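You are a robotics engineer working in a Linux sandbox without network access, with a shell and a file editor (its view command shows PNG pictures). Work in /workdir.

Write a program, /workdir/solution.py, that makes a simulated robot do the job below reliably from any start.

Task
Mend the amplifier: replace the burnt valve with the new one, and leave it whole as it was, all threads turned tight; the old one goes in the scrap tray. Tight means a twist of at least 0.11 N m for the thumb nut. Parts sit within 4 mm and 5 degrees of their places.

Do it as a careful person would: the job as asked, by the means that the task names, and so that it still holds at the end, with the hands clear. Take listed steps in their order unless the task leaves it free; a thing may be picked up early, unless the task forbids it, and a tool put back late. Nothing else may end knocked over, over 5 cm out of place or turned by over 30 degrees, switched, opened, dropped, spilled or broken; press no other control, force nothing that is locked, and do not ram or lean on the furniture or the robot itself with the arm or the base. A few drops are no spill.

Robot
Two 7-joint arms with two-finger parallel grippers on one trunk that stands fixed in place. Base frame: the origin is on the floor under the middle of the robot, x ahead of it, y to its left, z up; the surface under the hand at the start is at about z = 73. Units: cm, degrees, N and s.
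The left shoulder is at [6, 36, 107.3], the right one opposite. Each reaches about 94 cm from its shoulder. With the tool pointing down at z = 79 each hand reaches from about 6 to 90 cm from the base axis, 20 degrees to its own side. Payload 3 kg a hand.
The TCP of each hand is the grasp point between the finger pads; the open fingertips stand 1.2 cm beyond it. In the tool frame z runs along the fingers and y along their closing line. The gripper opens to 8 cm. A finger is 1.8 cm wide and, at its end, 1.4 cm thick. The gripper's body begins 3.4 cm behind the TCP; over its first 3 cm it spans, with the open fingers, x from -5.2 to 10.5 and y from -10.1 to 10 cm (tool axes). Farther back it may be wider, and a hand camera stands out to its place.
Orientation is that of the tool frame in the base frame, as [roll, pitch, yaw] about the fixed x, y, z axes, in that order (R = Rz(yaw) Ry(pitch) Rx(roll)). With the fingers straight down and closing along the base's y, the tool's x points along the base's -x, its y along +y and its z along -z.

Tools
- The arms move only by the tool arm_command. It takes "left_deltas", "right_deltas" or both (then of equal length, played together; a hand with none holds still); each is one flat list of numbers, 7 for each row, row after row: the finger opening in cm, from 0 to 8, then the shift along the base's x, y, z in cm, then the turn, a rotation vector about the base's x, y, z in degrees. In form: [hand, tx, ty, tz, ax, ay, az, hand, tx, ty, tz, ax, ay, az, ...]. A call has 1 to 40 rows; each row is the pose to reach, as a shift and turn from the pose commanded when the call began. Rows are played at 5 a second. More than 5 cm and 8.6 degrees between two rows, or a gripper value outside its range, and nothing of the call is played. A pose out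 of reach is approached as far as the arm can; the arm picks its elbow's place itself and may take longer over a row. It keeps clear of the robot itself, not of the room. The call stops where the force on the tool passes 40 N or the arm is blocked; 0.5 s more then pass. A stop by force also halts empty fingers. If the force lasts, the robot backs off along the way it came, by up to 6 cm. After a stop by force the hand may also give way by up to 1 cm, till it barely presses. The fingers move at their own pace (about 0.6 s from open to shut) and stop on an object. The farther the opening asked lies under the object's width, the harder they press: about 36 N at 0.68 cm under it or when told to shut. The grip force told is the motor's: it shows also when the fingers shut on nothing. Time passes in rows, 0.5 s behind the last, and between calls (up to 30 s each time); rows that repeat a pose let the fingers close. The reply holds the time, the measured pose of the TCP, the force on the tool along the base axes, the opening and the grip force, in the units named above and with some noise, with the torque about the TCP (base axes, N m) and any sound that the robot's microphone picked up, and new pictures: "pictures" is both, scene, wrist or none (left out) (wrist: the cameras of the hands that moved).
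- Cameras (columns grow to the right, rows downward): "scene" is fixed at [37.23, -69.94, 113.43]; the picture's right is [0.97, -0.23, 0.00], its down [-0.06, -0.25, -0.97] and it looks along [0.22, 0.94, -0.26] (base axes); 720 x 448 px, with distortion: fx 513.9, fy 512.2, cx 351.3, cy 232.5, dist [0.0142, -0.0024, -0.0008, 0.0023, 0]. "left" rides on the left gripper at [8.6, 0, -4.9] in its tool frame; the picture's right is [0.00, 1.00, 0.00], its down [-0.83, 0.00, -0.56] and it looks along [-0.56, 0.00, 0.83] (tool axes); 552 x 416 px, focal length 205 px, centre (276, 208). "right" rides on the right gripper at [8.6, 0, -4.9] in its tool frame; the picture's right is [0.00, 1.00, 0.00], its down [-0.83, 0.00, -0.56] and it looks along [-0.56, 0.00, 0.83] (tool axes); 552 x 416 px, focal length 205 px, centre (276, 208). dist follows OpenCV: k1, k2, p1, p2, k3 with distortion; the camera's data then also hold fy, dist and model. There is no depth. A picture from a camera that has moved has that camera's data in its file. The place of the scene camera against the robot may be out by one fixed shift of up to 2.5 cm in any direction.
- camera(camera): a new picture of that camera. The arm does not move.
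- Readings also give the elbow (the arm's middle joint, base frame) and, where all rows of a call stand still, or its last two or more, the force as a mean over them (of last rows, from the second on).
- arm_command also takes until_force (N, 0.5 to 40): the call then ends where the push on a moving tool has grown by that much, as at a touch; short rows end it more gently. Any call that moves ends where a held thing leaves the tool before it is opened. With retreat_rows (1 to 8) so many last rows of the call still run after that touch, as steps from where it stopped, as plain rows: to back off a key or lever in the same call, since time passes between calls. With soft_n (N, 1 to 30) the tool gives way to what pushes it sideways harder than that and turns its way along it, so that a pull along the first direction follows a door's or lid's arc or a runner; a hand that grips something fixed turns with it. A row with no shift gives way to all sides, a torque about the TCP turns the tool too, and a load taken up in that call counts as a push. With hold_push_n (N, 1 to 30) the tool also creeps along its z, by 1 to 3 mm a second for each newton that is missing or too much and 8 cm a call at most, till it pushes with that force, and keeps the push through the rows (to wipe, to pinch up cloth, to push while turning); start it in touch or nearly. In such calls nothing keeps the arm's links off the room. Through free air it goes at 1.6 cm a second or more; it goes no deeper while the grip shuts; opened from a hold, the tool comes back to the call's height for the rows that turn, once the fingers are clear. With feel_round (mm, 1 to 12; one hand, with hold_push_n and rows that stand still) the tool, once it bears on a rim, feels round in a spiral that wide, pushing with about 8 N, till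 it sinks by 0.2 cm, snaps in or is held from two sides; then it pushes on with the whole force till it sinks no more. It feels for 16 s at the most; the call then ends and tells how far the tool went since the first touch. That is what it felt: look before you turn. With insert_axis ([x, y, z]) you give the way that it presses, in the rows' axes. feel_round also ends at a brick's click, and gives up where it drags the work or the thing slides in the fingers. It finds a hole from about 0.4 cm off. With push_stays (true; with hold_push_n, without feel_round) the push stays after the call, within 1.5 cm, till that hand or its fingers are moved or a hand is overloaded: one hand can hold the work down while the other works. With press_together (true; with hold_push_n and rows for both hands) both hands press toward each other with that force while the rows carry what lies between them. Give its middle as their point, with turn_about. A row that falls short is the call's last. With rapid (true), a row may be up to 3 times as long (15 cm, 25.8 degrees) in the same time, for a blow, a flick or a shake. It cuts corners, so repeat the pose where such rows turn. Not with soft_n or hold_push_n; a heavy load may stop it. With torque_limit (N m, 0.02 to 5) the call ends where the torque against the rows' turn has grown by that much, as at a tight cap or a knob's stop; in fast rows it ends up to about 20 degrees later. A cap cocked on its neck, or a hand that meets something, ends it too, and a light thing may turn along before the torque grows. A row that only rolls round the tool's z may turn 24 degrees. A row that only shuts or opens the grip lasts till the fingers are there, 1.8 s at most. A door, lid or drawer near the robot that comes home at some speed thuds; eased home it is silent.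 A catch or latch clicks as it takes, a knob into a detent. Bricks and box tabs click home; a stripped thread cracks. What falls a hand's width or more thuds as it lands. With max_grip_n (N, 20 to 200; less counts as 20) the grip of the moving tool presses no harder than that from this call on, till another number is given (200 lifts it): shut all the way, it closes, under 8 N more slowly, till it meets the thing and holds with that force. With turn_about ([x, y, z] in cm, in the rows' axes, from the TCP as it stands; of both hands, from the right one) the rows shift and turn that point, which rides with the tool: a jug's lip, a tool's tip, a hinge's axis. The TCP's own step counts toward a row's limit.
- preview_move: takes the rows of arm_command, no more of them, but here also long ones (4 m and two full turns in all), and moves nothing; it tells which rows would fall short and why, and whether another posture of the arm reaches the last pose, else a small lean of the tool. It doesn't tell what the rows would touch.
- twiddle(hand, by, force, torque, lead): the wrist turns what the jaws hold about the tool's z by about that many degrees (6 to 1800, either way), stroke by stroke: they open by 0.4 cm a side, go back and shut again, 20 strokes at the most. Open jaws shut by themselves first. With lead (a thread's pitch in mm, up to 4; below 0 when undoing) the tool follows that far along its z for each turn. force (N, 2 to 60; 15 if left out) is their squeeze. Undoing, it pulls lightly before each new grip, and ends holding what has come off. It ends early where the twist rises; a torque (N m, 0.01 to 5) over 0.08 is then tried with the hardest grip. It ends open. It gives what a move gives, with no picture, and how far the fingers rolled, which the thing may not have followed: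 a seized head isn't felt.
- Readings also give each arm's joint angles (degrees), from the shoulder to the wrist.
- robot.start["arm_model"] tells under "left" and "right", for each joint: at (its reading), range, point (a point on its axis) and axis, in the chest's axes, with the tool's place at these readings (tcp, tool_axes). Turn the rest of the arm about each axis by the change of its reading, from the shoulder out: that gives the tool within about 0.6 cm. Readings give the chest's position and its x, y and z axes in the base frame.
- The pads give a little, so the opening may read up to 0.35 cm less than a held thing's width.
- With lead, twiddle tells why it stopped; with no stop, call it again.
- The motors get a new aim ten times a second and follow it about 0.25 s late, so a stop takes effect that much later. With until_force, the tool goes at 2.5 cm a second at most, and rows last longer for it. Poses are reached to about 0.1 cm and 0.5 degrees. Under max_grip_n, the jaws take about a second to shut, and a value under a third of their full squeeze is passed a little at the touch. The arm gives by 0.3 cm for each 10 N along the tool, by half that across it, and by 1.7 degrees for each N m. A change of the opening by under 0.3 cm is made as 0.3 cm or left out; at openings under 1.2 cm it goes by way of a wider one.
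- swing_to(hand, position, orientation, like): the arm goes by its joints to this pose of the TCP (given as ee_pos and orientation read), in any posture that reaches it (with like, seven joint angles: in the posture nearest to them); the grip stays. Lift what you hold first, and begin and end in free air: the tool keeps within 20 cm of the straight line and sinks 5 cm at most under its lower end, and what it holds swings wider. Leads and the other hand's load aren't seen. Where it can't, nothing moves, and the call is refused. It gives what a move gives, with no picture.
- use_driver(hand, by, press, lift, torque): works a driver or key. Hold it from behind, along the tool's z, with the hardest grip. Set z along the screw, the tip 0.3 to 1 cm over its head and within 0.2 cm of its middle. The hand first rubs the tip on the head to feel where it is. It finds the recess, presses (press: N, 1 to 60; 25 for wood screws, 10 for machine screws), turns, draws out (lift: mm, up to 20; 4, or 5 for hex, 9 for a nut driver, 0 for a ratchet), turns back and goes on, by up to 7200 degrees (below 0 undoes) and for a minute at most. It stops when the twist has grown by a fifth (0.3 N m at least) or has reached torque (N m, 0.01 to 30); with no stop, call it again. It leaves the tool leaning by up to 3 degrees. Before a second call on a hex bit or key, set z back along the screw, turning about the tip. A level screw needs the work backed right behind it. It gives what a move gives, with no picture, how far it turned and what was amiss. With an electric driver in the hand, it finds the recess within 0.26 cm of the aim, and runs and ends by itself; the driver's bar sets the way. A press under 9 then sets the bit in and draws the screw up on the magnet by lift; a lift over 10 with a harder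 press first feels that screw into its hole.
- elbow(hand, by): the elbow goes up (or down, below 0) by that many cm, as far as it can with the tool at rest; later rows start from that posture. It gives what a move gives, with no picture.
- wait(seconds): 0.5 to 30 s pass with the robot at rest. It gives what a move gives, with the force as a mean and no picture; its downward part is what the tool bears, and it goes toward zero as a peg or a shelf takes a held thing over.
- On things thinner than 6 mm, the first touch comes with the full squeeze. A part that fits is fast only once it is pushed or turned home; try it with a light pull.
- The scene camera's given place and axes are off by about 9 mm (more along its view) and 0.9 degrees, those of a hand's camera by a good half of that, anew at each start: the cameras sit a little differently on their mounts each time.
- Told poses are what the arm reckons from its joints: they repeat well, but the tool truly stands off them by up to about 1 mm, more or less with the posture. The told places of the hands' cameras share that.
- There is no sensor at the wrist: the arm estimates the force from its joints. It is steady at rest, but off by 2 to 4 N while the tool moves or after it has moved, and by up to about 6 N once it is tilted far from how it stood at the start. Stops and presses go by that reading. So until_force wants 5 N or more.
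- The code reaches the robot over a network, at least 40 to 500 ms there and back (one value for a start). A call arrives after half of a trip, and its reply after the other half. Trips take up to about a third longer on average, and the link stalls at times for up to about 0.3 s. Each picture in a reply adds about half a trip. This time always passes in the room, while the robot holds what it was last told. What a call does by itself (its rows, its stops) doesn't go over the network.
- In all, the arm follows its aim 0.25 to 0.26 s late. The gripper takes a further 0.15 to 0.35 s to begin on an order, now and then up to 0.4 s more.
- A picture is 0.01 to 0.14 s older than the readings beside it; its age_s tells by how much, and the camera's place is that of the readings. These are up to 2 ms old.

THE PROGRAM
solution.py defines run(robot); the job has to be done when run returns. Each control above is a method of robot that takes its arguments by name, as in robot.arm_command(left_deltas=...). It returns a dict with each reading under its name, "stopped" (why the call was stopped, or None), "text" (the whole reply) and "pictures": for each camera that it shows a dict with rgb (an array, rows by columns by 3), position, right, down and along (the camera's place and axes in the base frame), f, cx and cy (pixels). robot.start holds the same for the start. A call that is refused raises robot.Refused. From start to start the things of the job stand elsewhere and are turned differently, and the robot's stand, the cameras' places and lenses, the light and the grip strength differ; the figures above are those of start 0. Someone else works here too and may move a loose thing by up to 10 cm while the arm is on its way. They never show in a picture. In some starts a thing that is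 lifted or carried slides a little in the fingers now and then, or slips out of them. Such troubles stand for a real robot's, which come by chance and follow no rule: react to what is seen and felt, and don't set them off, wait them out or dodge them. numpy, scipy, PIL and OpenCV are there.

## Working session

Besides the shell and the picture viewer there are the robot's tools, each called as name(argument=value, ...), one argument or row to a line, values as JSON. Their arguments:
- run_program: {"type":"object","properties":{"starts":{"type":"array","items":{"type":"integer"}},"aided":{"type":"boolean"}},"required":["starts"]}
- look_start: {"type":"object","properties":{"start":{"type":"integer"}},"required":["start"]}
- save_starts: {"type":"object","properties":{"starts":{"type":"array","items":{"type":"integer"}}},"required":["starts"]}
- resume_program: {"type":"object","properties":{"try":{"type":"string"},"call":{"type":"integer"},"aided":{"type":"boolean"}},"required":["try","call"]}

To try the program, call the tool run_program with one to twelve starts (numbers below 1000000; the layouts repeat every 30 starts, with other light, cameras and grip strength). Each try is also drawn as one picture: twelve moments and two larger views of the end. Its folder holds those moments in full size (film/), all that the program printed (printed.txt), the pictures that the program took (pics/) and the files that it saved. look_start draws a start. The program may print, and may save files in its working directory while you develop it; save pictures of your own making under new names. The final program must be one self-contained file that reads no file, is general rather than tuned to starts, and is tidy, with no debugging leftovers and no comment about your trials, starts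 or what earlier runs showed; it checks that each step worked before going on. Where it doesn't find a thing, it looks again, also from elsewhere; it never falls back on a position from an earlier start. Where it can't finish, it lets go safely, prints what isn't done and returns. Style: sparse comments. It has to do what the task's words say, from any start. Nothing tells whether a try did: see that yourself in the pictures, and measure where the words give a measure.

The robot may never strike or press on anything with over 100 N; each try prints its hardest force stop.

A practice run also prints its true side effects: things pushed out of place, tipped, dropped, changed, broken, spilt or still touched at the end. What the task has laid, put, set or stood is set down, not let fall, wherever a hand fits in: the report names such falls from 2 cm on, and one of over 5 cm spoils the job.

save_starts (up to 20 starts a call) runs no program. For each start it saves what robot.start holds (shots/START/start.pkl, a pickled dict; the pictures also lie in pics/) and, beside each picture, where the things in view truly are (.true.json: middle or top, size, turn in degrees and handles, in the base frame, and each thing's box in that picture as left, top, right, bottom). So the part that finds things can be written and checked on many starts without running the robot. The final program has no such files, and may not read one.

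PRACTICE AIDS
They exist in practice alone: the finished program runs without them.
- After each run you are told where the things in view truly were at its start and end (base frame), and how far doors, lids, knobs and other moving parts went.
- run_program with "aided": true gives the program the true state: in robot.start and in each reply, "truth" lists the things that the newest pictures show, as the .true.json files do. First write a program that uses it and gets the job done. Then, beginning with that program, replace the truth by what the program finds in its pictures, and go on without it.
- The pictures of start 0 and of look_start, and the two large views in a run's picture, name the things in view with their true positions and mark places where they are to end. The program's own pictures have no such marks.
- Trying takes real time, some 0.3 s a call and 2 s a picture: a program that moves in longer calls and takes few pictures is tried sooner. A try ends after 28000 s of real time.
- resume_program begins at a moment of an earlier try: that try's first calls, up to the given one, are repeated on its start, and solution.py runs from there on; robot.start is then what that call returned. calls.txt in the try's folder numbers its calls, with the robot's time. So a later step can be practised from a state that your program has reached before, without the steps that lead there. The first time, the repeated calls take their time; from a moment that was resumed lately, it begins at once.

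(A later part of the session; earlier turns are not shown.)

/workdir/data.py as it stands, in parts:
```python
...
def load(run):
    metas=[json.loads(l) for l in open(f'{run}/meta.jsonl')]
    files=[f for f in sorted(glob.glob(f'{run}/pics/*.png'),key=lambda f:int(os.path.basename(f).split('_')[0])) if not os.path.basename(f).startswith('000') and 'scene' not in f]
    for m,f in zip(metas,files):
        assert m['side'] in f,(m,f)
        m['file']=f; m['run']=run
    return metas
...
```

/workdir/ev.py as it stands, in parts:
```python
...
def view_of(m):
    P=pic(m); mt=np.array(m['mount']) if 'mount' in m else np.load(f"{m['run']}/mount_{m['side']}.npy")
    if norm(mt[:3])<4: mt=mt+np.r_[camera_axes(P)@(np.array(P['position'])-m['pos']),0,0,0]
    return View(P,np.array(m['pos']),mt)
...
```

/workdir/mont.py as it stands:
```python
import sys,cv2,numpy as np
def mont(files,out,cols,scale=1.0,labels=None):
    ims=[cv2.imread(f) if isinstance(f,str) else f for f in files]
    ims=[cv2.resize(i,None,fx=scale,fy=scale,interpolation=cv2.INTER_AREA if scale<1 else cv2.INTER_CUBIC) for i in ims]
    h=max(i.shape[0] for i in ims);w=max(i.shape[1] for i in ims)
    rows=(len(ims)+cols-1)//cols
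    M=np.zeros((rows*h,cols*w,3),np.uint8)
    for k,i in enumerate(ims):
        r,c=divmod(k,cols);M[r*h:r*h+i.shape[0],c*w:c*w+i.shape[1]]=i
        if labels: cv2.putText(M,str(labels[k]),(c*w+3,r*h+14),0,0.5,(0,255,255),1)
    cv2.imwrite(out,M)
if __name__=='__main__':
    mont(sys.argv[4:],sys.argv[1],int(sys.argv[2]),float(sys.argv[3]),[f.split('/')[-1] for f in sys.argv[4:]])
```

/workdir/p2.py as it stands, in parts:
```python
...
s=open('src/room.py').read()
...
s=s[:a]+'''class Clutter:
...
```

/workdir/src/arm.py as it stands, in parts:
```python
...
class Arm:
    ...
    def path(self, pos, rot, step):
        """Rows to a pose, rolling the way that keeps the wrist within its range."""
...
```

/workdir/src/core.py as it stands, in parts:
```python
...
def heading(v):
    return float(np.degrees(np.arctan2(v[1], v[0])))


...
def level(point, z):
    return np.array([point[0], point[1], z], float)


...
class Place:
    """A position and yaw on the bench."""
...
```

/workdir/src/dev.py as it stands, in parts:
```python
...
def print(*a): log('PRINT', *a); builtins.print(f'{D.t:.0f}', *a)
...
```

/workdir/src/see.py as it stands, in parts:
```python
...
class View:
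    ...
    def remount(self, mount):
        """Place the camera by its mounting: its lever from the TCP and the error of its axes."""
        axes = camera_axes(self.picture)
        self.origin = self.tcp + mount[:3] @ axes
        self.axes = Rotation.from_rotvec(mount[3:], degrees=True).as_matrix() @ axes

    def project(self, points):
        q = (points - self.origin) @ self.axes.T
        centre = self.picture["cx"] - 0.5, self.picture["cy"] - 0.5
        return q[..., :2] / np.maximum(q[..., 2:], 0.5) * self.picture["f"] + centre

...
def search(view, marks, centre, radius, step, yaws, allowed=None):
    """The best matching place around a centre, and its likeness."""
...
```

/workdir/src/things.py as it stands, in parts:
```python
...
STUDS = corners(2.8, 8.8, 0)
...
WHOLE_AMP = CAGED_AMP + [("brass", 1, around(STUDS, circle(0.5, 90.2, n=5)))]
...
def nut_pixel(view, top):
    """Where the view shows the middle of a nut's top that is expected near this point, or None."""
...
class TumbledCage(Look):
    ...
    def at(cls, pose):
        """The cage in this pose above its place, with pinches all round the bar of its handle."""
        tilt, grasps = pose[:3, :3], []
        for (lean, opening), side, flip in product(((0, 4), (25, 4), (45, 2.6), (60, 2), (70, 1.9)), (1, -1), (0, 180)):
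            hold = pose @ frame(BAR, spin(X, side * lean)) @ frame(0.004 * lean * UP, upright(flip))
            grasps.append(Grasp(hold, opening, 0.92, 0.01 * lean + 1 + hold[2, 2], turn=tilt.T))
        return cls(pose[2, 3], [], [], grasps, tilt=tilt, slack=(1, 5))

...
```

```bash
cd /workdir && cat src/things.py
```

```text
# The things of the job

STUDS = corners(2.8, 8.8, 0)
SOCKETS = (-4.6, 1.2)
CHASSIS_MARKS = [("blue", 0.5, grid((-4, -1, 2, 5), (-11.6, 11.6), [CHASSIS])),
                 ("bench", -0.6, grid((-5, 0, 5), (-11, 0, 11), [CHASSIS]))]
CAGED_AMP = CHASSIS_MARKS + [("dark", 0.7, grid((-3, -2, 2, 3), (-6, -3, 0, 3, 6), [PLATE]))]
WHOLE_AMP = CAGED_AMP + [("brass", 1, around(STUDS, circle(0.5, 90.2, n=5)))]
OPEN_AMP = CHASSIS_MARKS + [("blue", 0.5, grid((-4.8, -3.8), np.linspace(-11, 11, 8), [CHASSIS])),
                            ("blue", -0.5, grid((-4, -1, 2, 5), (-13.6, 13.6), [CHASSIS])),
                            ("blue", -0.3, grid([-6.8], np.linspace(-11, 11, 8), [CHASSIS]))]
VALVE_CAP = np.vstack([circle(radius, 0) for radius in (0.3, 0.6, 0.9)])
VALVE_FOOT = grid([-1.2], (-0.7, 0, 0.7), (80.6, 81.3, 82))
LYING = spin(Y, 90)

SHARE = attrgetter("share")
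Grasp = namedtuple("Grasp", "pose opening width cost handy turn askew", defaults=(0.0, False, np.eye(3), 0.0))


def stud_marks(nuts, caged):
    """The marks of the four studs, each with its nut or bare."""
    inner, outer = [], []
    for nut in nuts:
        stud = level(nut.seat, 0)
        if nut.fitted:
            inner.append(stud + circle(0.8, 89.5, 90.2, n=12))
            outer.append(stud + circle(1.25, 89.5, 90.2, n=12))
        else:
            inner.append(stud + circle(0.18, 88.9, 89.35, 89.8, n=8))
            outer.append(stud + np.vstack([circle(0.42, 89.4, 89.9, n=8), circle(0.15, 90.15, n=8)]))
        if not caged:
            inner.append(stud + circle(0.3, 83, 85, 87, 88.4, n=8))
            outer.append(stud + circle(0.65, 83, 85, 87, 88.4, n=8))
    return [("olive", 1, np.vstack(inner)), ("olive", -0.5, np.vstack(outer))]


def tray_walls(place):
    return ([Block(place, (-6.25, 6.25), (side * 3.95, side * 4.25), 76.2) for side in (1, -1)]
            + [Block(place, (side * 5.95, side * 6.25), (-4.25, 4.25), 76.2) for side in (1, -1)])


def nut_pixel(view, top):
    """Where the view shows the middle of a nut's top that is expected near this point, or None."""
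    if not view.inside(view.project(top), 15):
        return None
    place, alike = search(view, NUT.marks, top - 0.425 * UP, 2.4, 0.2, [0])
    found, share = fit(view, lambda n: [level(n, top[2]) + circle(n[2], 0)], [*place.xy, 1.0], np.array([0.5, 0.5, 0.1]))
    return view.project(level(found, top[2])) if alike > 0.5 and share > 0.75 else None


class Look(namedtuple("Look", "height marks pieces grasps colours tilt period step sharp least slack",
                      defaults=(None, (), np.eye(3), 180, 0.8, True, (0.6, 0.4), None))):
    """How a thing looks in one way of resting, with its origin `height` above the support."""

    def pose(self, place, floor):
        return place.pose(floor + self.height) @ frame(0, self.tilt)

    def outlines(self, pose):
        return [carry(pose, piece) for piece in self.pieces]

    def refine(self, view, place, floor):
        numbers, share = fit(view, lambda n: self.outlines(self.pose(Place(n, n[2]), floor)), [*place.xy, place.yaw],
                             np.array([0.5, 0.5, 4.0]), self.colours, self.sharp)
        return Sighting(self, Place(numbers, numbers[2] if self.period else 0), floor, share)

    def spot(self, view, centre, radius, floor=BENCH, allowed=None, yaws=None):
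        """A sighting within a radius of a centre, or None."""
        yaws, refused = np.arange(0, self.period or 1, 10.0) if yaws is None else yaws, []

        def open_to(centres):
            ok = allowed(centres) if allowed else np.ones(len(centres), bool)
            for xy in refused:
                ok &= norm(centres[:, :2] - xy, axis=1) > 2
            return ok

        for _ in range(3):
            place, alike = search(view, self.marks, level(centre, floor + self.height), radius, self.step, yaws, open_to)
            if alike < self.least[0]:
                break
            seen = self.refine(view, place, floor) if self.pieces else Sighting(self, place, floor, alike)
            if seen.share > self.least[1] and apart(seen.place.xy, place.xy) < 2:
                return seen
            refused.append(place.xy)
        return None

    def again(self, view, seen):
        here = seen.place.pose(seen.pos[2])
        marks = [(name, weight, points[view.inside(view.project(carry(here, points)))])
                 for name, weight, points in self.marks]
        place, alike = search(view, [mark for mark in marks if len(mark[2])] or self.marks, seen.pos, 0.8, self.step,
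                              seen.place.yaw + np.array([-5, 0, 5] if self.period and self.pieces else [0]))
        if alike < self.least[0]:
            return None
        if not self.pieces:
            return seen if apart(place.xy, seen.pos) < 0.8 else None
        fits = (self.refine(view, start, seen.floor) for start in (place, seen.place))
        return max((new for new in fits if new.share > 0.75 * self.least[1] and not differ(new.pose, seen.pose, 1.0, 15)),
                   key=SHARE, default=None)

    def held(self, view, pose):
        """The pose of the thing near the one expected between the fingers, or None."""
        def shifted(n):
            return start @ frame(n[:3], Rotation.from_rotvec(n[3:], degrees=True).as_matrix())

        best, most = None, 0.45
        for dx, dz, tilt in sorted(product((0, -0.3, 0.3, -0.6, 0.6), (0, -0.3, -0.6, 0.3), (0, -12, 12)), key=norm):
            start = frame(dz * UP) @ pose @ frame(dx * X, spin(Y, tilt))
            numbers, share = fit(view, lambda n: self.outlines(shifted(n)), np.zeros(6),
                                 np.array([0.5, 0.1, 0.5, 1, 5, 1]), self.colours)
            if share > most:
                best, most = shifted(numbers), share
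            if most > 0.72:
                break
        return best


class CageLook(Look):
    def held(self, view, pose):
        """The held cage's pose, from where the foot of its handle stands out from the dark plate."""
        way = np.sign((view.origin - pose[:3, 3]) @ pose[:3, 0])
        xs = np.arange(6.5, 1.0, -0.02)
        line = view.sample(view.rgb.mean(2), view.project(carry(pose, grid(way * xs, (-0.15, 0, 0.15), [0]))))
        line = line.reshape(len(xs), -1).mean(1)
        rise = line[6:] - line[:-6]
        first = np.argmax(rise > 0.4 * rise.max())
        foot = xs[3 + first + rise[first:first + 8].argmax()]
        return pose @ frame(way * (foot - 3.95) * X) if rise.max() > 20 else None


class Sighting(namedtuple("Sighting", "look place floor share")):
    @property
    def pose(self):
        return self.look.pose(self.place, self.floor)

    @property
    def pos(self):
        return self.pose[:3, 3]

    def again(self, view):
        """The same thing as another view shows it, or None if it has gone from here."""
        return self.look.again(view, self)

    def hand_pose(self, grasp):
        return self.place.pose(self.floor) @ grasp.pose


def triangulate(views, rough):
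    """A nut's sighting in the first view, moved along its line of sight if the other views show it there."""
    origin, floors = views[0].origin, np.append(np.arange(BENCH, PLATE + 1, 0.1), rough.floor)
    centres = origin + np.outer((floors + rough.look.height - origin[2]) / (rough.pos - origin)[2], rough.pos - origin)
    scores = np.mean([likeness(view, rough.look.marks, centres, 0) for view in views[1:]], 0)
    if scores[-1] > scores.max() - 0.25:
        return rough
    best = scores > scores.max() - 0.1
    floor = np.median(floors[best])
    floor = next((known for known in (BENCH, CHASSIS, PLATE) if abs(floor - known) < 0.7), floor)
    return Sighting(rough.look, Place(centres[np.abs(floors - floor).argmin()]), floor, scores.max())


def resting_nut(views, rough):
    """The way of resting and the place that explain a nut's views best."""
    patches = [Patch(view, rough.pos) for view in views]

    def sighting(look, n):
        pose = look.pose(Place(n, n[2]), rough.floor)
        faces = [carry(pose, face) for face in NUT_FACES]
        return Sighting(look, Place(n, n[2]), rough.floor, np.mean([patch.agreement(faces) for patch in patches]))

    def climb(look, yaw):
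        ways = np.diag([1, 1, 70.0])[:3 if look.period else 2]
        best = sighting(look, [*rough.place.xy, yaw])
        for step in np.repeat((0.2, 0.1, 0.05), 3):
            here = np.array([*best.place.xy, best.place.yaw])
            best = max(best, *(sighting(look, here + step * way) for way in (*ways, *-ways)), key=SHARE)
        return best

    return max((climb(look, yaw) for look in RESTING_NUTS for yaw in range(0, look.period or 1, 45)), key=SHARE)


def pinch(height, yaw, flip, lean):
    """The hand, leaning about its closing line, with a small thing at this height well between its pads."""
    inward = spin(Y, lean) @ [-0.7, 0, 0.7] if lean else UP
    corner = spin(Y, lean) @ [0.9 * bool(lean), 0, -1.2]
    pos = height * UP - inward * (height - 0.12) / inward[2] - corner
    return frame(0, spin(UP, yaw)) @ frame(pos, spin(Y, lean) @ upright(flip))


def rescue_grasps(height):
    """Pinches from any side that get a nut out of a corner or from far away."""
    return [Grasp(pinch(height, yaw, flip, lean), 3.0, 1.3, 0.7 + 0.004 * lean, askew=0.7)
            for yaw, flip, lean in product(range(0, 360, 30), (0, 180), (0, 25, 48)) if lean or not flip]


def nut_grasps():
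    return [Grasp(frame(1.42 * UP, upright(yaw)), 3.0, 1.88, handy=True) for yaw in range(0, 360, 15)] + rescue_grasps(0.875)


def tipping_grasps(height, turn, yaws=(0,)):
    """Leaning pinches from which the wrist turns a nut's top upward."""
    return [Grasp(pinch(height, yaw, flip, share * turn), 3.0, 1.88, turn=spin(spin(UP, yaw) @ Y, -turn))
            for yaw, (flip, share) in product(yaws, ((0, 0.66), (180, 0.34)))] + rescue_grasps(height)


def bar_grasps(z, opening, width, offsets):
    return [Grasp(frame([dx, 0, z], upright(flip)), opening, width, 0.3 * bool(dx or flip), not (dx or flip))
            for dx, flip in product(offsets, (0, 180))]


def valve_grasps():
    """The grasp by the base, then skewed, leaning and fingertip grasps for tight corners."""
    grasps = []
    for along, flip, skew, (roll, back) in product((-2.1, -1, 0, 1, 2, 3), (0, 180), sorted(range(-40, 41, 10), key=abs),
                                                   ((0, 0), (-12, 0.7), (12, 0.7), (0, 1.58))):
        handy = not grasps
        rot = spin(UP, skew) @ spin(X, roll) @ upright(flip)
        askew = (3.3 + 1.8 * abs(np.sin(np.radians(skew)))) / np.cos(np.radians(skew)) - 3.3
        cost = 0.3 * (not handy) + 0.004 * abs(skew) + 0.02 * abs(along) + 0.3 * back ** 2
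        pose = frame([along, 0, 1.55] - back * rot[:, 2], rot)
        grasps.append(Grasp(pose, 4.3 + askew, 2.7 if back > 1 else 3.05, cost, handy, askew=askew))
    return grasps


NUT_BODY = np.vstack([circle(0.98, -0.425, 0.425), circle(0.58, -0.875)])
NUT_FACES = [circle(0.98, -0.425, 0.425), circle(0.55, -0.875, -0.425), circle(0.98, 0.425), circle(0.98, -0.425),
             circle(0.55, -0.875), circle(0.25, 0.425), circle(0.25, -0.875)]
NUT = Look(0.875, [("brass", 1, circle(0.62, 0.425, n=8)), ("brass", -0.6, circle(1.25, 0.425, n=12)),
                   ("brass", -0.15, circle(0, 0.425, n=1))],
           [NUT_BODY, circle(0.24, 0.425), circle(0.98, 0.425)], nut_grasps(),
           period=0, step=0.3, least=(0.4, 0.5), slack=(0.35, 7))
ANY_NUT = Look(0.8, [("olive", 1, circle(0.55, 0, n=10)), ("olive", -0.7, circle(1.6, 0, n=12))], [],
               period=0, step=0.3, least=(0.55, 0))
RESTING_NUTS = [NUT, ANY_NUT._replace(height=0.425, tilt=spin(Y, 180), grasps=tipping_grasps(0.425, 73, range(0, 360, 30))),
                ANY_NUT._replace(height=1.0, tilt=spin(Y, 53), period=360, grasps=tipping_grasps(1.0, 53)),
                ANY_NUT._replace(height=0.98, tilt=spin(Y, 90), period=360, grasps=tipping_grasps(0.98, 70))]

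CAGE = CageLook(9.7, [("dark", 1, grid(np.linspace(-9.5, 9.5, 8), (-3.5, -1.8, 1.8, 3.5), [0])),
                      ("dark", -0.5, border(10.6, 4.6, 0)), ("light", 0.2, grid((-3, -1.5, 0, 1.5, 3), [0], [2.9]))],
                [corners(10, 4, 0)], bar_grasps(12.2, 4.0, 0.92, [0]), ("dark",), least=(0.55, 0.35), slack=(0.25, 1.5))
DAMPER = Look(1.5, [("red", 1, grid(np.linspace(-4.6, 4.6, 6), (-1.6, 0, 1.6), [0])),
                    ("red", -0.7, border(5.6, 2.6, 0))],
              [corners(5, 2, 0, -1.5)], bar_grasps(1.4, 5.5, 3.94, (0, -2, 2, -4, 4)), ("red",),
              least=(0.7, 0.5), slack=(0.2, 2))
TRAY = Look(3.2, [("orange", 1, np.vstack([border(5.8, 3.8, 0), border(5.2, 3.2, 0)])),
                  ("orange", -0.5, border(6.9, 4.9, 0))],
            [np.vstack([corners(6.25, 3.6, 0, -3.1), corners(5.6, 4.25, 0, -3.1)])],
            colours=("orange",), least=(0.4, 0.45))

BESIDE_VALVE = np.vstack([grid((-2.5, -1, 0.5, 2, 3.5), (-2.3, 2.3), [0]), grid((-5.6, 5.6), (-1, 0, 1), [0])])
VALVE = Look(1.55, [("brown", 1, grid((-2.8, -2.1, -1.4), (-1, 0, 1), [0])),
                    ("grey", 1, grid((0.3, 1.2, 2.1, 3), (-0.7, 0, 0.7), [0])), ("bench", 0.7, BESIDE_VALVE)],
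             [circle(1.53, -3.2, -1.0), np.vstack([circle(1.17, -1.0, 3.4), circle(0.6, 4.2)])], valve_grasps(),
             ("brown", "other"), LYING, 360, sharp=False, least=(0.7, 0.36))
BURNT = Look(1.55, [("black", 1, grid((-2.8, -1.6, -0.4, 0.8, 2), (-1, 0, 1), [0])),
                    ("light", 0.7, grid((3.5, 3.9), (-0.6, 0, 0.6), [0])), ("bench", 1, BESIDE_VALVE)],
             [np.vstack([circle(1.53, -3.2, -1.0), circle(1.42, 2.8)]),
              np.vstack([circle(1.42, 3.2), circle(1.0, 4.3)])],
             VALVE.grasps, ("black", "light"), LYING, 360, sharp=False, least=(0.76, 0.56))
STANDING_VALVE = Look(4.4, [], [], [Grasp(frame(6.65 * UP, upright(0)), 4.4, 2.9)])

CAGE_BODY = np.vstack([border(10, 4, -9.7), corners(10, 4, 0, -9.7), grid((-6, -2, 2, 6), [0], [-9.7])])
DAMPER_BODY = np.vstack([border(5, 2, -1.5), corners(5, 2, 0, -1.5)])
VALVE_BODY = np.vstack([circle(1.55, -3.2, -1.0, n=12), circle(1.45, 1.2, 3.5, n=12), circle(0.9, -4.4, 4.4, n=6)])


CAGE_MIDDLE, BAR = -4.85 * UP, 2.5 * UP
EDGES, *FACES = box_edges(np.array([10, 4, 4.85]), CAGE_MIDDLE)
HANDLE = np.vstack([BAR + grid(np.linspace(-2.4, 2.4, 5), [0], [0]), grid((-3.3, 3.3), [0], (0.7, 1.6))])
FRAMEWORK = np.vstack([EDGES - 0.3 * sum(FACES), grid((-7, -2, 2, 7), (-2, 2), [0])])


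def cage_likeness(view, positions, rots):
    """How well the view shows the cage's framework, outline and handle, for each of many poses."""
    def shows(name, points):
        return view.shows(name, positions[:, None] + points @ rots.transpose(0, 2, 1))

    eye = np.einsum("nji,nj->ni", rots, view.origin - positions)
    rim = np.not_equal(*(eye @ normals.T > (EDGES * normals).sum(1) for normals in FACES))
    beyond = (shows("dark", EDGES + 0.4 * sum(FACES)) * rim).sum(1) / np.maximum(rim.sum(1), 1)
    return 0.7 * shows("dark", FRAMEWORK).mean(1) + 0.3 * shows("thin", HANDLE).mean(1) - 0.5 * beyond


def cage_anyhow(views, centre, radius, yaw, n=40000):
    """A sighting of the cage in whatever attitude: the best of many guesses, each improved by trial."""
    rng = np.random.default_rng()
    askew, brood = rng.random(n) < 0.5, 1
    angles = rng.choice((0, 90), n) + askew * rng.normal(0, 25, n), askew * rng.normal(0, 30, n), rng.uniform(0, 360, n)
    turns = Rotation.from_euler("xyz", np.column_stack(angles), degrees=True)
    positions = centre + rng.uniform(-radius, radius, (n, 3)) - turns.apply(CAGE_MIDDLE)
    positions[:, 2] = BENCH - (CAGE_BODY @ turns.as_matrix()[:, 2].T).min(0) + askew * rng.uniform(-5, 17, n).clip(0)
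    for size in 2.5 * 0.8 ** np.arange(18):
        rots = turns.as_matrix()
        sunk = BENCH - 0.3 - positions[:, 2] - (CAGE_BODY @ rots[:, 2].T).min(0)
        scores = np.mean([cage_likeness(view, positions, rots) for view in views], 0) - sunk.clip(0)
        best = scores.reshape(-1, brood).argmax(1) + np.arange(0, len(scores), brood)
        best = best[np.argsort(-scores[best])[:int(100 * size) + 5]]
        pose, brood = frame(positions[best[0]], rots[best[0]]), 6000 // len(best)
        parents = np.repeat(best, brood)
        steps = np.tile(np.linspace(0, size, brood), len(best))[:, None] * rng.normal(size=(len(parents), 6))
        positions, turns = positions[parents] + steps[:, :3], Rotation.from_rotvec(0.12 * steps[:, 3:]) * turns[parents]
    pose = pose @ frame(0, spin(UP, 180 * (abs(wrap(heading(pose[:, 0]) - yaw)) > 90)))
    place = Place.of(pose)
    level_ones = (Sighting(CAGE, place, floor, scores.max()) for floor in (BENCH, 79.2))
    return next((seen for seen in level_ones if not differ(seen.pose, pose, 0.5, 4)),
                Sighting(TumbledCage.at(inv(place.pose(BENCH)) @ pose), place, BENCH, scores.max()))


class TumbledCage(Look):
    @classmethod
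    def at(cls, pose):
        """The cage in this pose above its place, with pinches all round the bar of its handle."""
        tilt, grasps = pose[:3, :3], []
        for (lean, opening), side, flip in product(((0, 4), (25, 4), (45, 2.6), (60, 2), (70, 1.9)), (1, -1), (0, 180)):
            hold = pose @ frame(BAR, spin(X, side * lean)) @ frame(0.004 * lean * UP, upright(flip))
            grasps.append(Grasp(hold, opening, 0.92, 0.01 * lean + 1 + hold[2, 2], turn=tilt.T))
        return cls(pose[2, 3], [], [], grasps, tilt=tilt, slack=(1, 5))

    def again(self, view, seen):
        return seen if view.shows("thin", carry(seen.pose, HANDLE)).mean() > 0.3 else None

    def held(self, view, pose):
        """The held cage's pose after it has swung about its bar."""
        poses = np.array([pose @ frame(BAR, spin(X, swing)) @ frame(-BAR) for swing in range(-90, 91, 3)])
        return poses[cage_likeness(view, poses[:, :3, 3], poses[:, :3, :3]).argmax()]


class Part:
    """A movable thing: the arm that fits it, its seat on the amplifier (x, y, yaw, floor), and where it is."""

    def __init__(self, name, look, body, arm, seat=None, parking=None, yaws=(0, 45, -45, 90, -90, 135, -135, 180),
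                 sure=0, lookout=97):
        self.name, self.look, self.body, self.arm = name, look, body, arm
        self.seat, self.parking, self.yaws, self.sure, self.lookout = seat, parking, yaws, sure, lookout
        self.fitted, self.yaw = seat is not None, seat[2] if seat else 0.0
        self.near, self.berth, self.tried, self.astray = None, None, [], False

    def spot(self, view, centre, radius, floor=BENCH, allowed=None):
        seen = self.look.spot(view, centre, radius, floor, allowed)
        if seen and self.look.period == 180:
            seen.place.yaw = self.yaw + wrap(seen.place.yaw - self.yaw, 180)
        return seen

    def home(self):
        (x, y, yaw, floor), amp = self.seat, self.arm.amp
        return Sighting(self.look, Place(amp.at(x, y), amp.yaw + yaw), floor, 1)

    def at_home(self, seen):
        return bool(seen) and not differ(seen.pose, self.home().pose, 0.35, 3.5)


class Load:
    """A part in the fingers: its pose in the tool's frame, and the attitude to lay it down in."""

    def __init__(self, part, look, grasp=None):
        self.part, self.look, self.grasp = part, look, grasp or look.grasps[0]
        self.pose = inv(self.grasp.pose) @ look.pose(Place([0, 0]), 0)
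        self.attitude = self.grasp.turn @ look.tilt

    def hand_for(self, pose):
        return split(pose @ inv(self.pose))

    def laid_at(self, place):
        """The part's pose when it is laid on the bench at this place."""
        return place.pose(BENCH - (self.part.body @ self.attitude[2]).min()) @ frame(0, self.attitude)
```

```bash
cd /workdir && ls runs/040_start32/pics | head -8; cat runs/040_start32/pics/009_right.json 2>/dev/null; echo; grep -l dist runs/0[234]*/pics/*{left,right}.json 2>/dev/null | wc -l; cat ev.py data.py
```

```text
000_left.json
000_left.png
000_right.json
000_right.png
000_scene.json
000_scene.png
003_left.json
003_left.png

0
import runpy,sys,time
from data import *
from mont import mont
G={}
exec(''.join(open(f'src/{f}.py').read() for f in ('core','room','see','things','arm','job')),G)
globals().update({k:v for k,v in G.items() if not k.startswith('__')})
def tr(m,name): return [t for t in m['truth'] if t['name']==name]
def view_of(m):
    P=pic(m); mt=np.array(m['mount']) if 'mount' in m else np.load(f"{m['run']}/mount_{m['side']}.npy")
    if norm(mt[:3])<4: mt=mt+np.r_[camera_axes(P)@(np.array(P['position'])-m['pos']),0,0,0]
    return View(P,np.array(m['pos']),mt)
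def draw(view,parts,centre,w=60,size=280,col=(0,0,255)):
    u=view.project(np.array(centre,float)); s=size/w
    im=cv2.warpAffine(view.picture['rgb'][...,::-1],np.array([[s,0,size/2-s*u[0]],[0,s,size/2-s*u[1]]]),(size,size),flags=cv2.INTER_CUBIC)
    for p in parts:
        h=cv2.convexHull(np.float32((view.project(p)-u)*s+size/2)); cv2.polylines(im,[np.int32(h*16)],True,col,1,cv2.LINE_AA,4)
    return im
import json,glob,numpy as np,cv2,os
def load(run):
    metas=[json.loads(l) for l in open(f'{run}/meta.jsonl')]
    files=[f for f in sorted(glob.glob(f'{run}/pics/*.png'),key=lambda f:int(os.path.basename(f).split('_')[0])) if not os.path.basename(f).startswith('000') and 'scene' not in f]
    for m,f in zip(metas,files):
        assert m['side'] in f,(m,f)
        m['file']=f; m['run']=run
    return metas
def pic(m):
    P=json.load(open(m['file'].replace('.png','.json'))); P['rgb']=cv2.imread(m['file'])[...,::-1].copy(); return P
def show(run,ns,out='v/a.png',cols=3,scale=1.0):
    from mont import mont
    M={m['n']:m for m in load(run)}
    mont([M[n]['file'] for n in ns],out,cols,scale,[f"{n} {M[n]['tag']}" for n in ns])
if __name__=='__main__':
    import sys
    show('runs/'+sys.argv[1],[int(x) for x in sys.argv[4:]],cols=int(sys.argv[2]),scale=float(sys.argv[3]))
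```

```bash
cd /workdir && cat runs/040_start32/pics/000_right.json; echo; python3 data.py 040_start32 3 1.0 9 10 11 12 13 14
```

```text
{"position": [51.51, -19.73, 113.07], "right": [-0.0037, 1.0, 0.0005], "down": [0.8271, 0.0027, 0.5621], "along": [0.5621, 0.0026, -0.8271], "f": 205.4, "cx": 276.0, "cy": 208.0, "age_s": 0.021}
```

View /workdir/v/a.png

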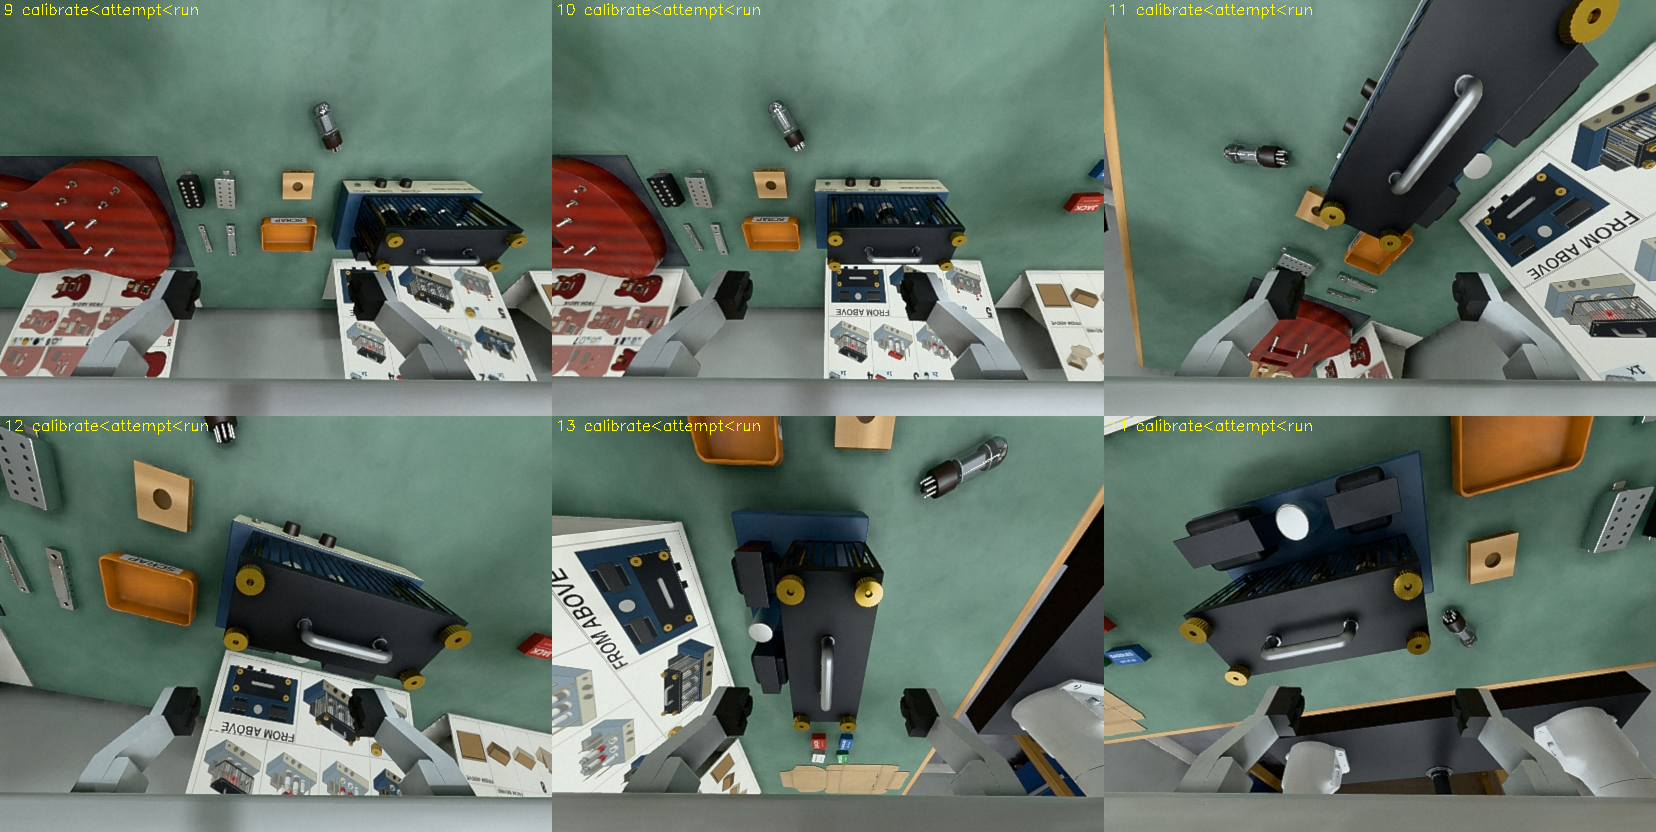

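```bash
cd /workdir && cat > v/cal.py <<'E'
import sys; sys.path.insert(0,'.')
from ev import *
def sights_of(run, side):
    M=load(run); C=[m for m in M if m['tag'].startswith('calibrate') and m['side']==side][-6:]
    R=[m for m in M if m['tag'].startswith('rough_amp') and m['side']==side][-1]
    amp,_=search(view_of(R), WHOLE_AMP, [62, 5, 0], 35, 0.8, np.arange(-24, 25, 4.0))
    S=[]
    for m in C:
        v=view_of(m)
        S+=[(v,stud,p,m['n']) for stud in STUDS if (p:=nut_pixel(v,amp.at(*stud[:2],90.2))) is not None]
    return M,amp,S,np.array(C[0]['mount'])
def solve(amp,S,m0):
    def misses(n):
        out = [0.6 * (n[:6] - m0), [5 * (n[9] - 90.2)]]
        for view, stud, pixel,_ in S:
            view.remount(n[:6])
            out.append(view.project(Place(n[6:8], n[8]).at(*stud[:2], n[9])) - pixel)
        return np.concatenate(out)
    return least_squares(misses, [*m0, *amp.xy, amp.yaw, 90.2], loss="soft_l1", f_scale=0.4)
if __name__=='__main__':
    np.set_printoptions(precision=2,suppress=True,linewidth=200)
    for run in sys.argv[1:]:
        for side in ('left','right'):
            M,amp,S,m0=sights_of('runs/'+run,side); s=solve(amp,S,m0)
            print(run,side,len(S),'d',s.x[:6]-m0,s.x[6:],'med',round(np.median(abs(s.fun[7:])),2),'max',round(abs(s.fun[7:]).max(),2), 'f',S[0][0].picture['f'])
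            if len(sys.argv)==2:
                for (v,st,p,n),r in zip(S,s.fun[7:].reshape(-1,2)): print('   ',n,st[:2],p,r)
E
python3 v/cal.py 040_start32; python3 v/cal.py 040_start{31,33,34,35,36,37,38,39,40,41,42}
```

```text
040_start32 left 18 d [ 0.38  0.45 -0.49  0.4   0.21  0.17] [58.57  9.02 -0.08 90.19] med 0.08 max 0.29 f 205.4
    2 [-2.8 -8.8] [ 28.79 238.87] [0.05 0.14]
    2 [-2.8  8.8] [153.04 239.42] [ 0.05 -0.02]
    2 [ 2.8 -8.8] [ 53.24 265.17] [-0.17  0.16]
    3 [-2.8 -8.8] [142.13 239.49] [-0.03 -0.29]
    3 [-2.8  8.8] [266.85 239.72] [ 0.05 -0.15]
    3 [2.8 8.8] [267.86 265.93] [-0.14  0.01]
    4 [-2.8  8.8] [308.8  222.34] [-0.04 -0.1 ]
    4 [2.8 8.8] [245.79 236.85] [-0.19  0.16]
    5 [-2.8 -8.8] [ 67.52 179.05] [ 0.05 -0.01]
    5 [-2.8  8.8] [312.29 170.55] [ 0.04 -0.08]
    5 [ 2.8 -8.8] [106.41 236.72] [0.09 0.16]
    5 [2.8 8.8] [308.08 231.23] [0.18 0.02]
    6 [-2.8 -8.8] [223.99 301.55] [ 0.04 -0.17]
    6 [-2.8  8.8] [246.84 156.64] [-0.09 -0.  ]
    6 [ 2.8 -8.8] [271.91 307.71] [-0.08  0.04]
    6 [2.8 8.8] [325.53 174.04] [-0.12 -0.  ]
    7 [-2.8  8.8] [223.12 206.94] [ 0.15 -0.14]
    7 [ 2.8 -8.8] [437.22 238.48] [0.07 0.28]
040_start32 right 22 d [ 0.04 -0.27 -0.86  0.62 -0.16  0.5 ] [58.55  9.08  0.34 90.19] med 0.14 max 0.6 f 205.4
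    9 [-2.8 -8.8] [395.21 241.8 ] [0.14 0.28]
    9 [-2.8  8.8] [518.89 242.24] [ 0.17 -0.01]
    9 [ 2.8 -8.8] [382.96 267.78] [0.6  0.01]
    9 [2.8 8.8] [495.06 267.96] [ 0.04 -0.01]
    10 [-2.8 -8.8] [282.91 240.18] [-0.26  0.25]
    10 [-2.8  8.8] [406.76 240.61] [ 0.06 -0.02]
    10 [ 2.8 -8.8] [282.22 266.04] [-0.3   0.38]
    10 [2.8 8.8] [394.05 266.2 ] [-0.23  0.38]
    11 [-2.8 -8.8] [228.15 216.13] [-0.2   0.03]
    11 [ 2.8 -8.8] [285.63 242.96] [ 0.11 -0.12]
    12 [-2.8 -8.8] [249.75 165.99] [0.04 0.14]
    12 [-2.8  8.8] [457.53 223.65] [-0.07 -0.53]
    12 [ 2.8 -8.8] [235.33 225.94] [-0.07  0.16]
    12 [2.8 8.8] [413.72 266.59] [-0.19 -0.57]
    13 [-2.8 -8.8] [316.57 178.29] [0.21 0.09]
    13 [-2.8  8.8] [295.88 310.83] [-0.07 -0.46]
    13 [ 2.8 -8.8] [237.89 176.12] [0.22 0.31]
    13 [2.8 8.8] [249.16 310.05] [-0.01 -0.26]
    14 [-2.8 -8.8] [314.09 229.64] [-0.04  0.04]
    14 [-2.8  8.8] [131.51 262.27] [ 0.05 -0.26]
    14 [ 2.8 -8.8] [303.51 170.35] [ 0.09 -0.1 ]
    14 [2.8 8.8] [ 88.7  217.05] [-0.25  0.05]
040_start31 left 20 d [ 0.83  0.19  0.33 -0.26  0.23 -0.13] [63.56 19.   -0.14 90.2 ] med 0.09 max 0.32 f 205.4
040_start31 right 23 d [-0.38 -0.26  1.14  0.04 -0.44  0.06] [63.64 18.99 -0.07 90.21] med 0.1 max 0.28 f 205.4
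040_start33 left 21 d [-0.19  0.25 -0.2   0.07 -0.46 -0.3 ] [58.57  9.04  0.12 90.2 ] med 0.08 max 0.31 f 205.4
040_start33 right 21 d [ 0.02 -0.27  0.65  0.25  0.22  0.05] [58.57  9.02 -0.   90.21] med 0.13 max 0.4 f 205.4
040_start34 left 18 d [-0.05 -0.23 -0.3   0.3   0.22 -0.32] [58.58  8.97 -0.07 90.2 ] med 0.11 max 0.54 f 205.4
040_start34 right 21 d [-0.37 -0.37  0.93 -0.07 -0.51  0.2 ] [58.64  8.93  0.1  90.21] med 0.2 max 0.79 f 205.4
040_start35 left 21 d [ 0.1  -0.31  0.54  0.15 -0.74  0.11] [58.62  9.11  0.13 90.21] med 0.09 max 0.44 f 205.4
040_start35 right 21 d [ 0.03  0.    0.96  0.2  -0.58 -0.4 ] [58.61  9.03 -0.04 90.21] med 0.17 max 0.58 f 205.4
040_start36 left 20 d [ 0.46 -0.33 -0.14 -0.12 -0.04 -0.3 ] [58.57 19.02 -0.01 90.2 ] med 0.11 max 0.39 f 205.4
040_start36 right 22 d [ 0.52  0.6  -0.9   0.41 -0.01  0.23] [58.66 18.97  0.   90.19] med 0.09 max 0.36 f 205.4
040_start37 left 19 d [ 0.34  0.21 -0.37 -0.15  0.43 -0.46] [58.62  9.    0.07 90.19] med 0.12 max 0.42 f 205.4
040_start37 right 22 d [ 0.63  0.13 -0.11  0.1  -0.35 -0.06] [58.62  9.02 -0.02 90.2 ] med 0.1 max 0.44 f 205.4
040_start38 left 21 d [ 0.01 -0.62 -1.39 -0.34 -0.04  0.42] [58.64  4.04  0.12 90.2 ] med 0.09 max 0.75 f 205.4
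040_start38 right 22 d [-0.23 -0.6   0.11  0.21 -0.01  0.04] [58.6   4.03  0.03 90.21] med 0.09 max 0.43 f 205.4
040_start39 left 21 d [-0.35 -0.12 -1.25  0.46  0.15 -0.26] [58.57  4.   -0.11 90.19] med 0.16 max 0.8 f 205.4
040_start39 right 22 d [-0.3   0.05 -0.22 -0.42 -0.85  0.34] [58.59  4.05  0.11 90.2 ] med 0.11 max 0.36 f 205.4
040_start40 left 19 d [-0.04 -0.05  0.44  0.31  0.15  0.29] [68.62 -0.93  0.04 90.21] med 0.16 max 0.79 f 205.4
040_start40 right 21 d [ 0.06  0.05  0.48  0.41  0.58 -0.03] [68.62 -1.05 -0.08 90.2 ] med 0.14 max 0.68 f 205.4
040_start41 left 20 d [-0.21 -0.28  0.08 -0.2   0.38 -0.09] [58.68  9.04  0.06 90.21] med 0.08 max 0.4 f 205.4
040_start41 right 22 d [ 0.28 -0.21  0.11 -0.    0.14  0.38] [58.65  8.95 -0.16 90.2 ] med 0.07 max 0.27 f 205.4
040_start42 left 20 d [ 0.17 -0.01  0.11 -0.06  0.03 -0.29] [58.63  9.02  0.04 90.2 ] med 0.07 max 0.24 f 205.4
040_start42 right 22 d [-0.11 -0.05 -0.99 -0.13 -0.01  0.02] [58.64  8.96 -0.   90.19] med 0.09 max 0.37 f 205.4
```

```bash
cd /workdir && cat > v/cal2.py <<'E'
import sys; sys.path.insert(0,'.'); sys.path.insert(0,'v')
from cal import *
np.set_printoptions(precision=2,suppress=True,linewidth=200)
run,side=sys.argv[1:3]
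M,amp,S,m0=sights_of('runs/'+run,side); s=solve(amp,S,m0)
T=[]
for m in M:
    if m['side']!=side: continue
    v=view_of(m); v.remount(s.x[:6])
    for t in tr(m,'thumb nut'):
        c=np.array(t['centre'])
        if t['tilt']>3 or c[2]>89.6 or norm(c-v.origin)>32: continue
        top=level(c,90.2 if c[2]>80 else 74.3)
        p=nut_pixel(v,top)
        if p is not None and norm(p-v.project(top))<15: T.append((v,top,p,m['n'],m['tag'],round(heading(np.array(m['rot'])[:,1]))))
def mis(n):
    out=[]
    for v,top,p,*_ in T:
        v.remount(n[:6]); v.picture['f']=205.4*(1+n[6]) if len(n)>6 else 205.4
        out.append((v.project(top)-p)*norm(top-v.origin)/205)
    return np.concatenate(out)
for x0 in (s.x[:6],np.r_[s.x[:6],0]):
    r=least_squares(mis,x0,loss='soft_l1',f_scale=0.05); print(r.x[:6]-m0, r.x[6:], 'rms',r.fun.std())
r=least_squares(mis,s.x[:6],loss='soft_l1',f_scale=0.05)
print('cal',s.x[:6]-m0)
a=mis(s.x[:6]).reshape(-1,2); b=mis(r.x).reshape(-1,2)
for t,x,y in list(zip(T,a,b))[:70]: print(t[3],t[4][:14],t[5],t[1],t[2].round(),round(norm(t[1]-t[0].origin)),x,y)
E
python3 v/cal2.py 040_start32 right
```

```text
[ 0.19 -0.1  -1.22  0.67 -0.03  0.37] [] rms 0.14674355154297097
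[ 0.18 -0.08 -1.13  0.61 -0.05  0.37] [-0.01] rms 0.14563929010076604
cal [ 0.04 -0.27 -0.86  0.62 -0.16  0.5 ]
8 rough_amp<cali 90 [55.8 17.8 90.2] [340. 182.] 30 [-0.09  0.01] [-0.3  -0.17]
8 rough_amp<cali 90 [55.8  0.2 90.2] [212. 181.] 30 [-0.19 -0.04] [-0.17 -0.18]
10 calibrate<atte 90 [55.8  0.2 90.2] [283. 240.] 30 [-0.12  0.04] [-0.2  -0.22]
11 calibrate<atte 32 [61.4 17.8 90.2] [489.  16.] 17 [0.01 0.2 ] [-0.82  0.38]
11 calibrate<atte 32 [55.8  0.2 90.2] [228. 216.] 18 [-0.06  0.05] [-0.08 -0.15]
11 calibrate<atte 32 [61.4  0.2 90.2] [286. 243.] 19 [-0.05  0.05] [-0.17 -0.2 ]
12 calibrate<atte 106 [55.8 17.8 90.2] [458. 224.] 23 [-0.19  0.03] [-0.71 -0.29]
12 calibrate<atte 106 [61.4 17.8 90.2] [414. 267.] 25 [-0.2 -0. ] [-0.59 -0.39]
12 calibrate<atte 106 [55.8  0.2 90.2] [250. 166.] 15 [-0.06 -0.01] [-0.14 -0.12]
12 calibrate<atte 106 [61.4  0.2 90.2] [235. 226.] 18 [-0.11 -0.  ] [-0.15 -0.22]
13 calibrate<atte -179 [55.8 17.8 90.2] [296. 311.] 28 [-0.11 -0.1 ] [-0.23 -0.52]
13 calibrate<atte -179 [61.4 17.8 90.2] [249. 310.] 28 [-0.12 -0.09] [-0.14 -0.51]
13 calibrate<atte -179 [55.8  0.2 90.2] [317. 178.] 15 [ 0.03 -0.05] [-0.16 -0.19]
13 calibrate<atte -179 [61.4  0.2 90.2] [238. 176.] 15 [ 0.01 -0.07] [-0.05 -0.19]
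14 calibrate<atte -104 [55.8 17.8 90.2] [132. 262.] 25 [-0.01 -0.12] [ 0.22 -0.45]
14 calibrate<atte -104 [61.4 17.8 90.2] [ 89. 217.] 23 [-0.02 -0.12] [ 0.32 -0.35]
14 calibrate<atte -104 [55.8  0.2 90.2] [314. 230.] 18 [ 0.07 -0.  ] [-0.11 -0.24]
14 calibrate<atte -104 [61.4  0.2 90.2] [304. 170.] 15 [ 0.11 -0.02] [-0.07 -0.15]
15 free_place<tak 90 [55.8  0.2 90.2] [439. 246.] 22 [-0.05  0.11] [-0.53 -0.24]
15 free_place<tak 90 [61.4  0.2 90.2] [413. 286.] 26 [-0.11  0.11] [-0.5  -0.33]
16 check_amp<unsc 90 [55.8 17.8 90.2] [406. 185.] 17 [-0.05  0.  ] [-0.45 -0.19]
16 check_amp<unsc 90 [61.4 17.8 90.2] [381. 245.] 20 [-0.09 -0.01] [-0.4  -0.31]
16 check_amp<unsc 90 [55.8  0.2 90.2] [144. 183.] 17 [-0.12 -0.04] [ 0.02 -0.18]
16 check_amp<unsc 90 [61.4  0.2 90.2] [168. 243.] 20 [-0.12  0.01] [-0.01 -0.26]
17 unscrew<take_o 23 [55.8  0.2 90.2] [196. 198.] 15 [-0.04  0.06] [-0.02 -0.1 ]
17 unscrew<take_o 23 [61.4  0.2 90.2] [274. 225.] 15 [-0.01  0.08] [-0.12 -0.13]
18 free_place<tak 90 [55.8  0.2 90.2] [413. 285.] 26 [-0.01  0.15] [-0.4  -0.28]
18 free_place<tak 90 [ 47.6 -13.5  74.3] [275. 150.] 30 [ 0.05 -0.03] [-0.06 -0.13]
19 check_amp<unsc 90 [55.8 17.8 90.2] [406. 184.] 17 [-0.04 -0.03] [-0.44 -0.23]
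19 check_amp<unsc 90 [61.4 17.8 90.2] [381. 244.] 20 [-0.05 -0.04] [-0.37 -0.34]
19 check_amp<unsc 90 [55.8  0.2 90.2] [145. 182.] 17 [-0.09 -0.06] [ 0.05 -0.2 ]
20 unscrew<take_o 26 [55.8  0.2 90.2] [274. 224.] 15 [0.   0.07] [-0.11 -0.14]
42 close_in<find< 90 [ 42.1 -15.1  74.3] [196. 110.] 31 [0.01 0.08] [0.04 0.08]
42 close_in<find< 90 [ 47.6 -13.5  74.3] [215. 153.] 32 [0.02 0.08] [ 0.02 -0.01]
43 free_place<pic 90 [ 42.1 -15.1  74.3] [196. 110.] 31 [0.09 0.04] [0.12 0.04]
43 free_place<pic 90 [ 47.6 -13.5  74.3] [215. 152.] 32 [0.1  0.06] [ 0.11 -0.03]
44 pick<fetch<plu 118 [ 42.1 -15.1  74.3] [190. 145.] 15 [0.07 0.26] [0.1 0.2]
44 pick<fetch<plu 118 [ 47.6 -13.5  74.3] [191. 216.] 18 [0.06 0.28] [0.11 0.08]
45 pick<fetch<plu 118 [ 42.1 -15.1  74.3] [164. 165.] 12 [0.08 0.3 ] [0.17 0.19]
45 pick<fetch<plu 118 [ 47.6 -13.5  74.3] [172. 246.] 15 [0.1  0.34] [0.18 0.07]
46 close_in<find< 90 [ 42.1 -15.1  74.3] [198. 123.] 31 [0.1  0.05] [0.13 0.03]
47 pick<fetch<plu 90 [ 42.1 -15.1  74.3] [160. 245.] 21 [0.13 0.26] [ 0.26 -0.02]
48 pick<fetch<plu 90 [ 42.1 -15.1  74.3] [139. 280.] 19 [0.13 0.33] [ 0.32 -0.05]
82 check_amp<scre 90 [55.7 17.8 90.2] [399. 182.] 17 [0.46 0.11] [ 0.06 -0.08]
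82 check_amp<scre 90 [61.3 17.8 90.2] [376. 241.] 20 [0.39 0.24] [ 0.08 -0.05]
83 close_in<find< 90 [ 42.1 -15.1  74.3] [272. 106.] 29 [0.28 0.13] [0.15 0.1 ]
83 close_in<find< 90 [ 47.6 -13.5  74.3] [284. 149.] 30 [0.28 0.12] [0.15 0.02]
84 inspect<plan_g 90 [ 42.1 -15.1  74.3] [276. 206.] 17 [0.25 0.21] [0.13 0.03]
84 inspect<plan_g 90 [ 47.6 -13.5  74.3] [292. 253.] 21 [0.29 0.25] [ 0.16 -0.03]
85 inspect<plan_g 150 [ 42.1 -15.1  74.3] [273. 207.] 17 [0.02 0.31] [-0.09  0.12]
85 inspect<plan_g 150 [ 47.6 -13.5  74.3] [230. 243.] 20 [0.01 0.35] [-0.   0.1]
86 pick<fetch<scr 150 [ 42.1 -15.1  74.3] [274. 213.] 16 [0.01 0.29] [-0.1   0.09]
86 pick<fetch<scr 150 [ 47.6 -13.5  74.3] [229. 250.] 19 [0.   0.34] [-0.01  0.07]
87 pick<fetch<scr 150 [ 42.1 -15.1  74.3] [274. 245.] 14 [0.01 0.35] [-0.11  0.1 ]
89 check_amp<scre 90 [55.7 17.8 90.2] [400. 182.] 17 [0.46 0.16] [ 0.07 -0.03]
89 check_amp<scre 90 [61.3 17.8 90.2] [376. 241.] 20 [0.39 0.28] [ 0.08 -0.02]
89 check_amp<scre 90 [55.7  0.2 90.2] [144. 178.] 17 [-0.09  0.15] [0.05 0.02]
90 check_amp<chec 88 [55.7 17.8 90.2] [400. 178.] 16 [0.47 0.16] [ 0.08 -0.03]
90 check_amp<chec 88 [61.3 17.8 90.2] [378. 239.] 19 [0.4  0.29] [ 0.09 -0.  ]
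90 check_amp<chec 88 [55.7  0.2 90.2] [144. 182.] 17 [-0.08  0.15] [0.06 0.01]
91 check_amp<chec 91 [55.7 17.8 90.2] [404. 183.] 17 [0.45 0.17] [ 0.05 -0.02]
91 check_amp<chec 91 [61.3 17.8 90.2] [379. 242.] 20 [0.38 0.3 ] [ 0.06 -0.  ]
91 check_amp<chec 91 [55.7  0.2 90.2] [149. 179.] 17 [-0.1   0.15] [0.03 0.02]
92 check_amp<chec 89 [55.7 17.8 90.2] [400. 180.] 17 [0.46 0.15] [ 0.07 -0.03]
92 check_amp<chec 89 [61.3 17.8 90.2] [378. 240.] 19 [0.39 0.28] [ 0.07 -0.01]
92 check_amp<chec 89 [55.7  0.2 90.2] [145. 181.] 17 [-0.1   0.14] [0.04 0.  ]
93 close_in<find< 90 [61.3 17.8 90.2] [498. 219.] 24 [0.77 0.34] [ 0.07 -0.02]
93 close_in<find< 90 [55.7  0.2 90.2] [271. 148.] 13 [0.18 0.1 ] [0.05 0.02]
94 inspect<plan_g -150 [61.3 17.8 90.2] [156. 292.] 30 [-0.41  0.45] [-0.21  0.04]
94 inspect<plan_g -150 [55.7  0.2 90.2] [272. 204.] 17 [-0.09  0.23] [-0.19  0.05]
```

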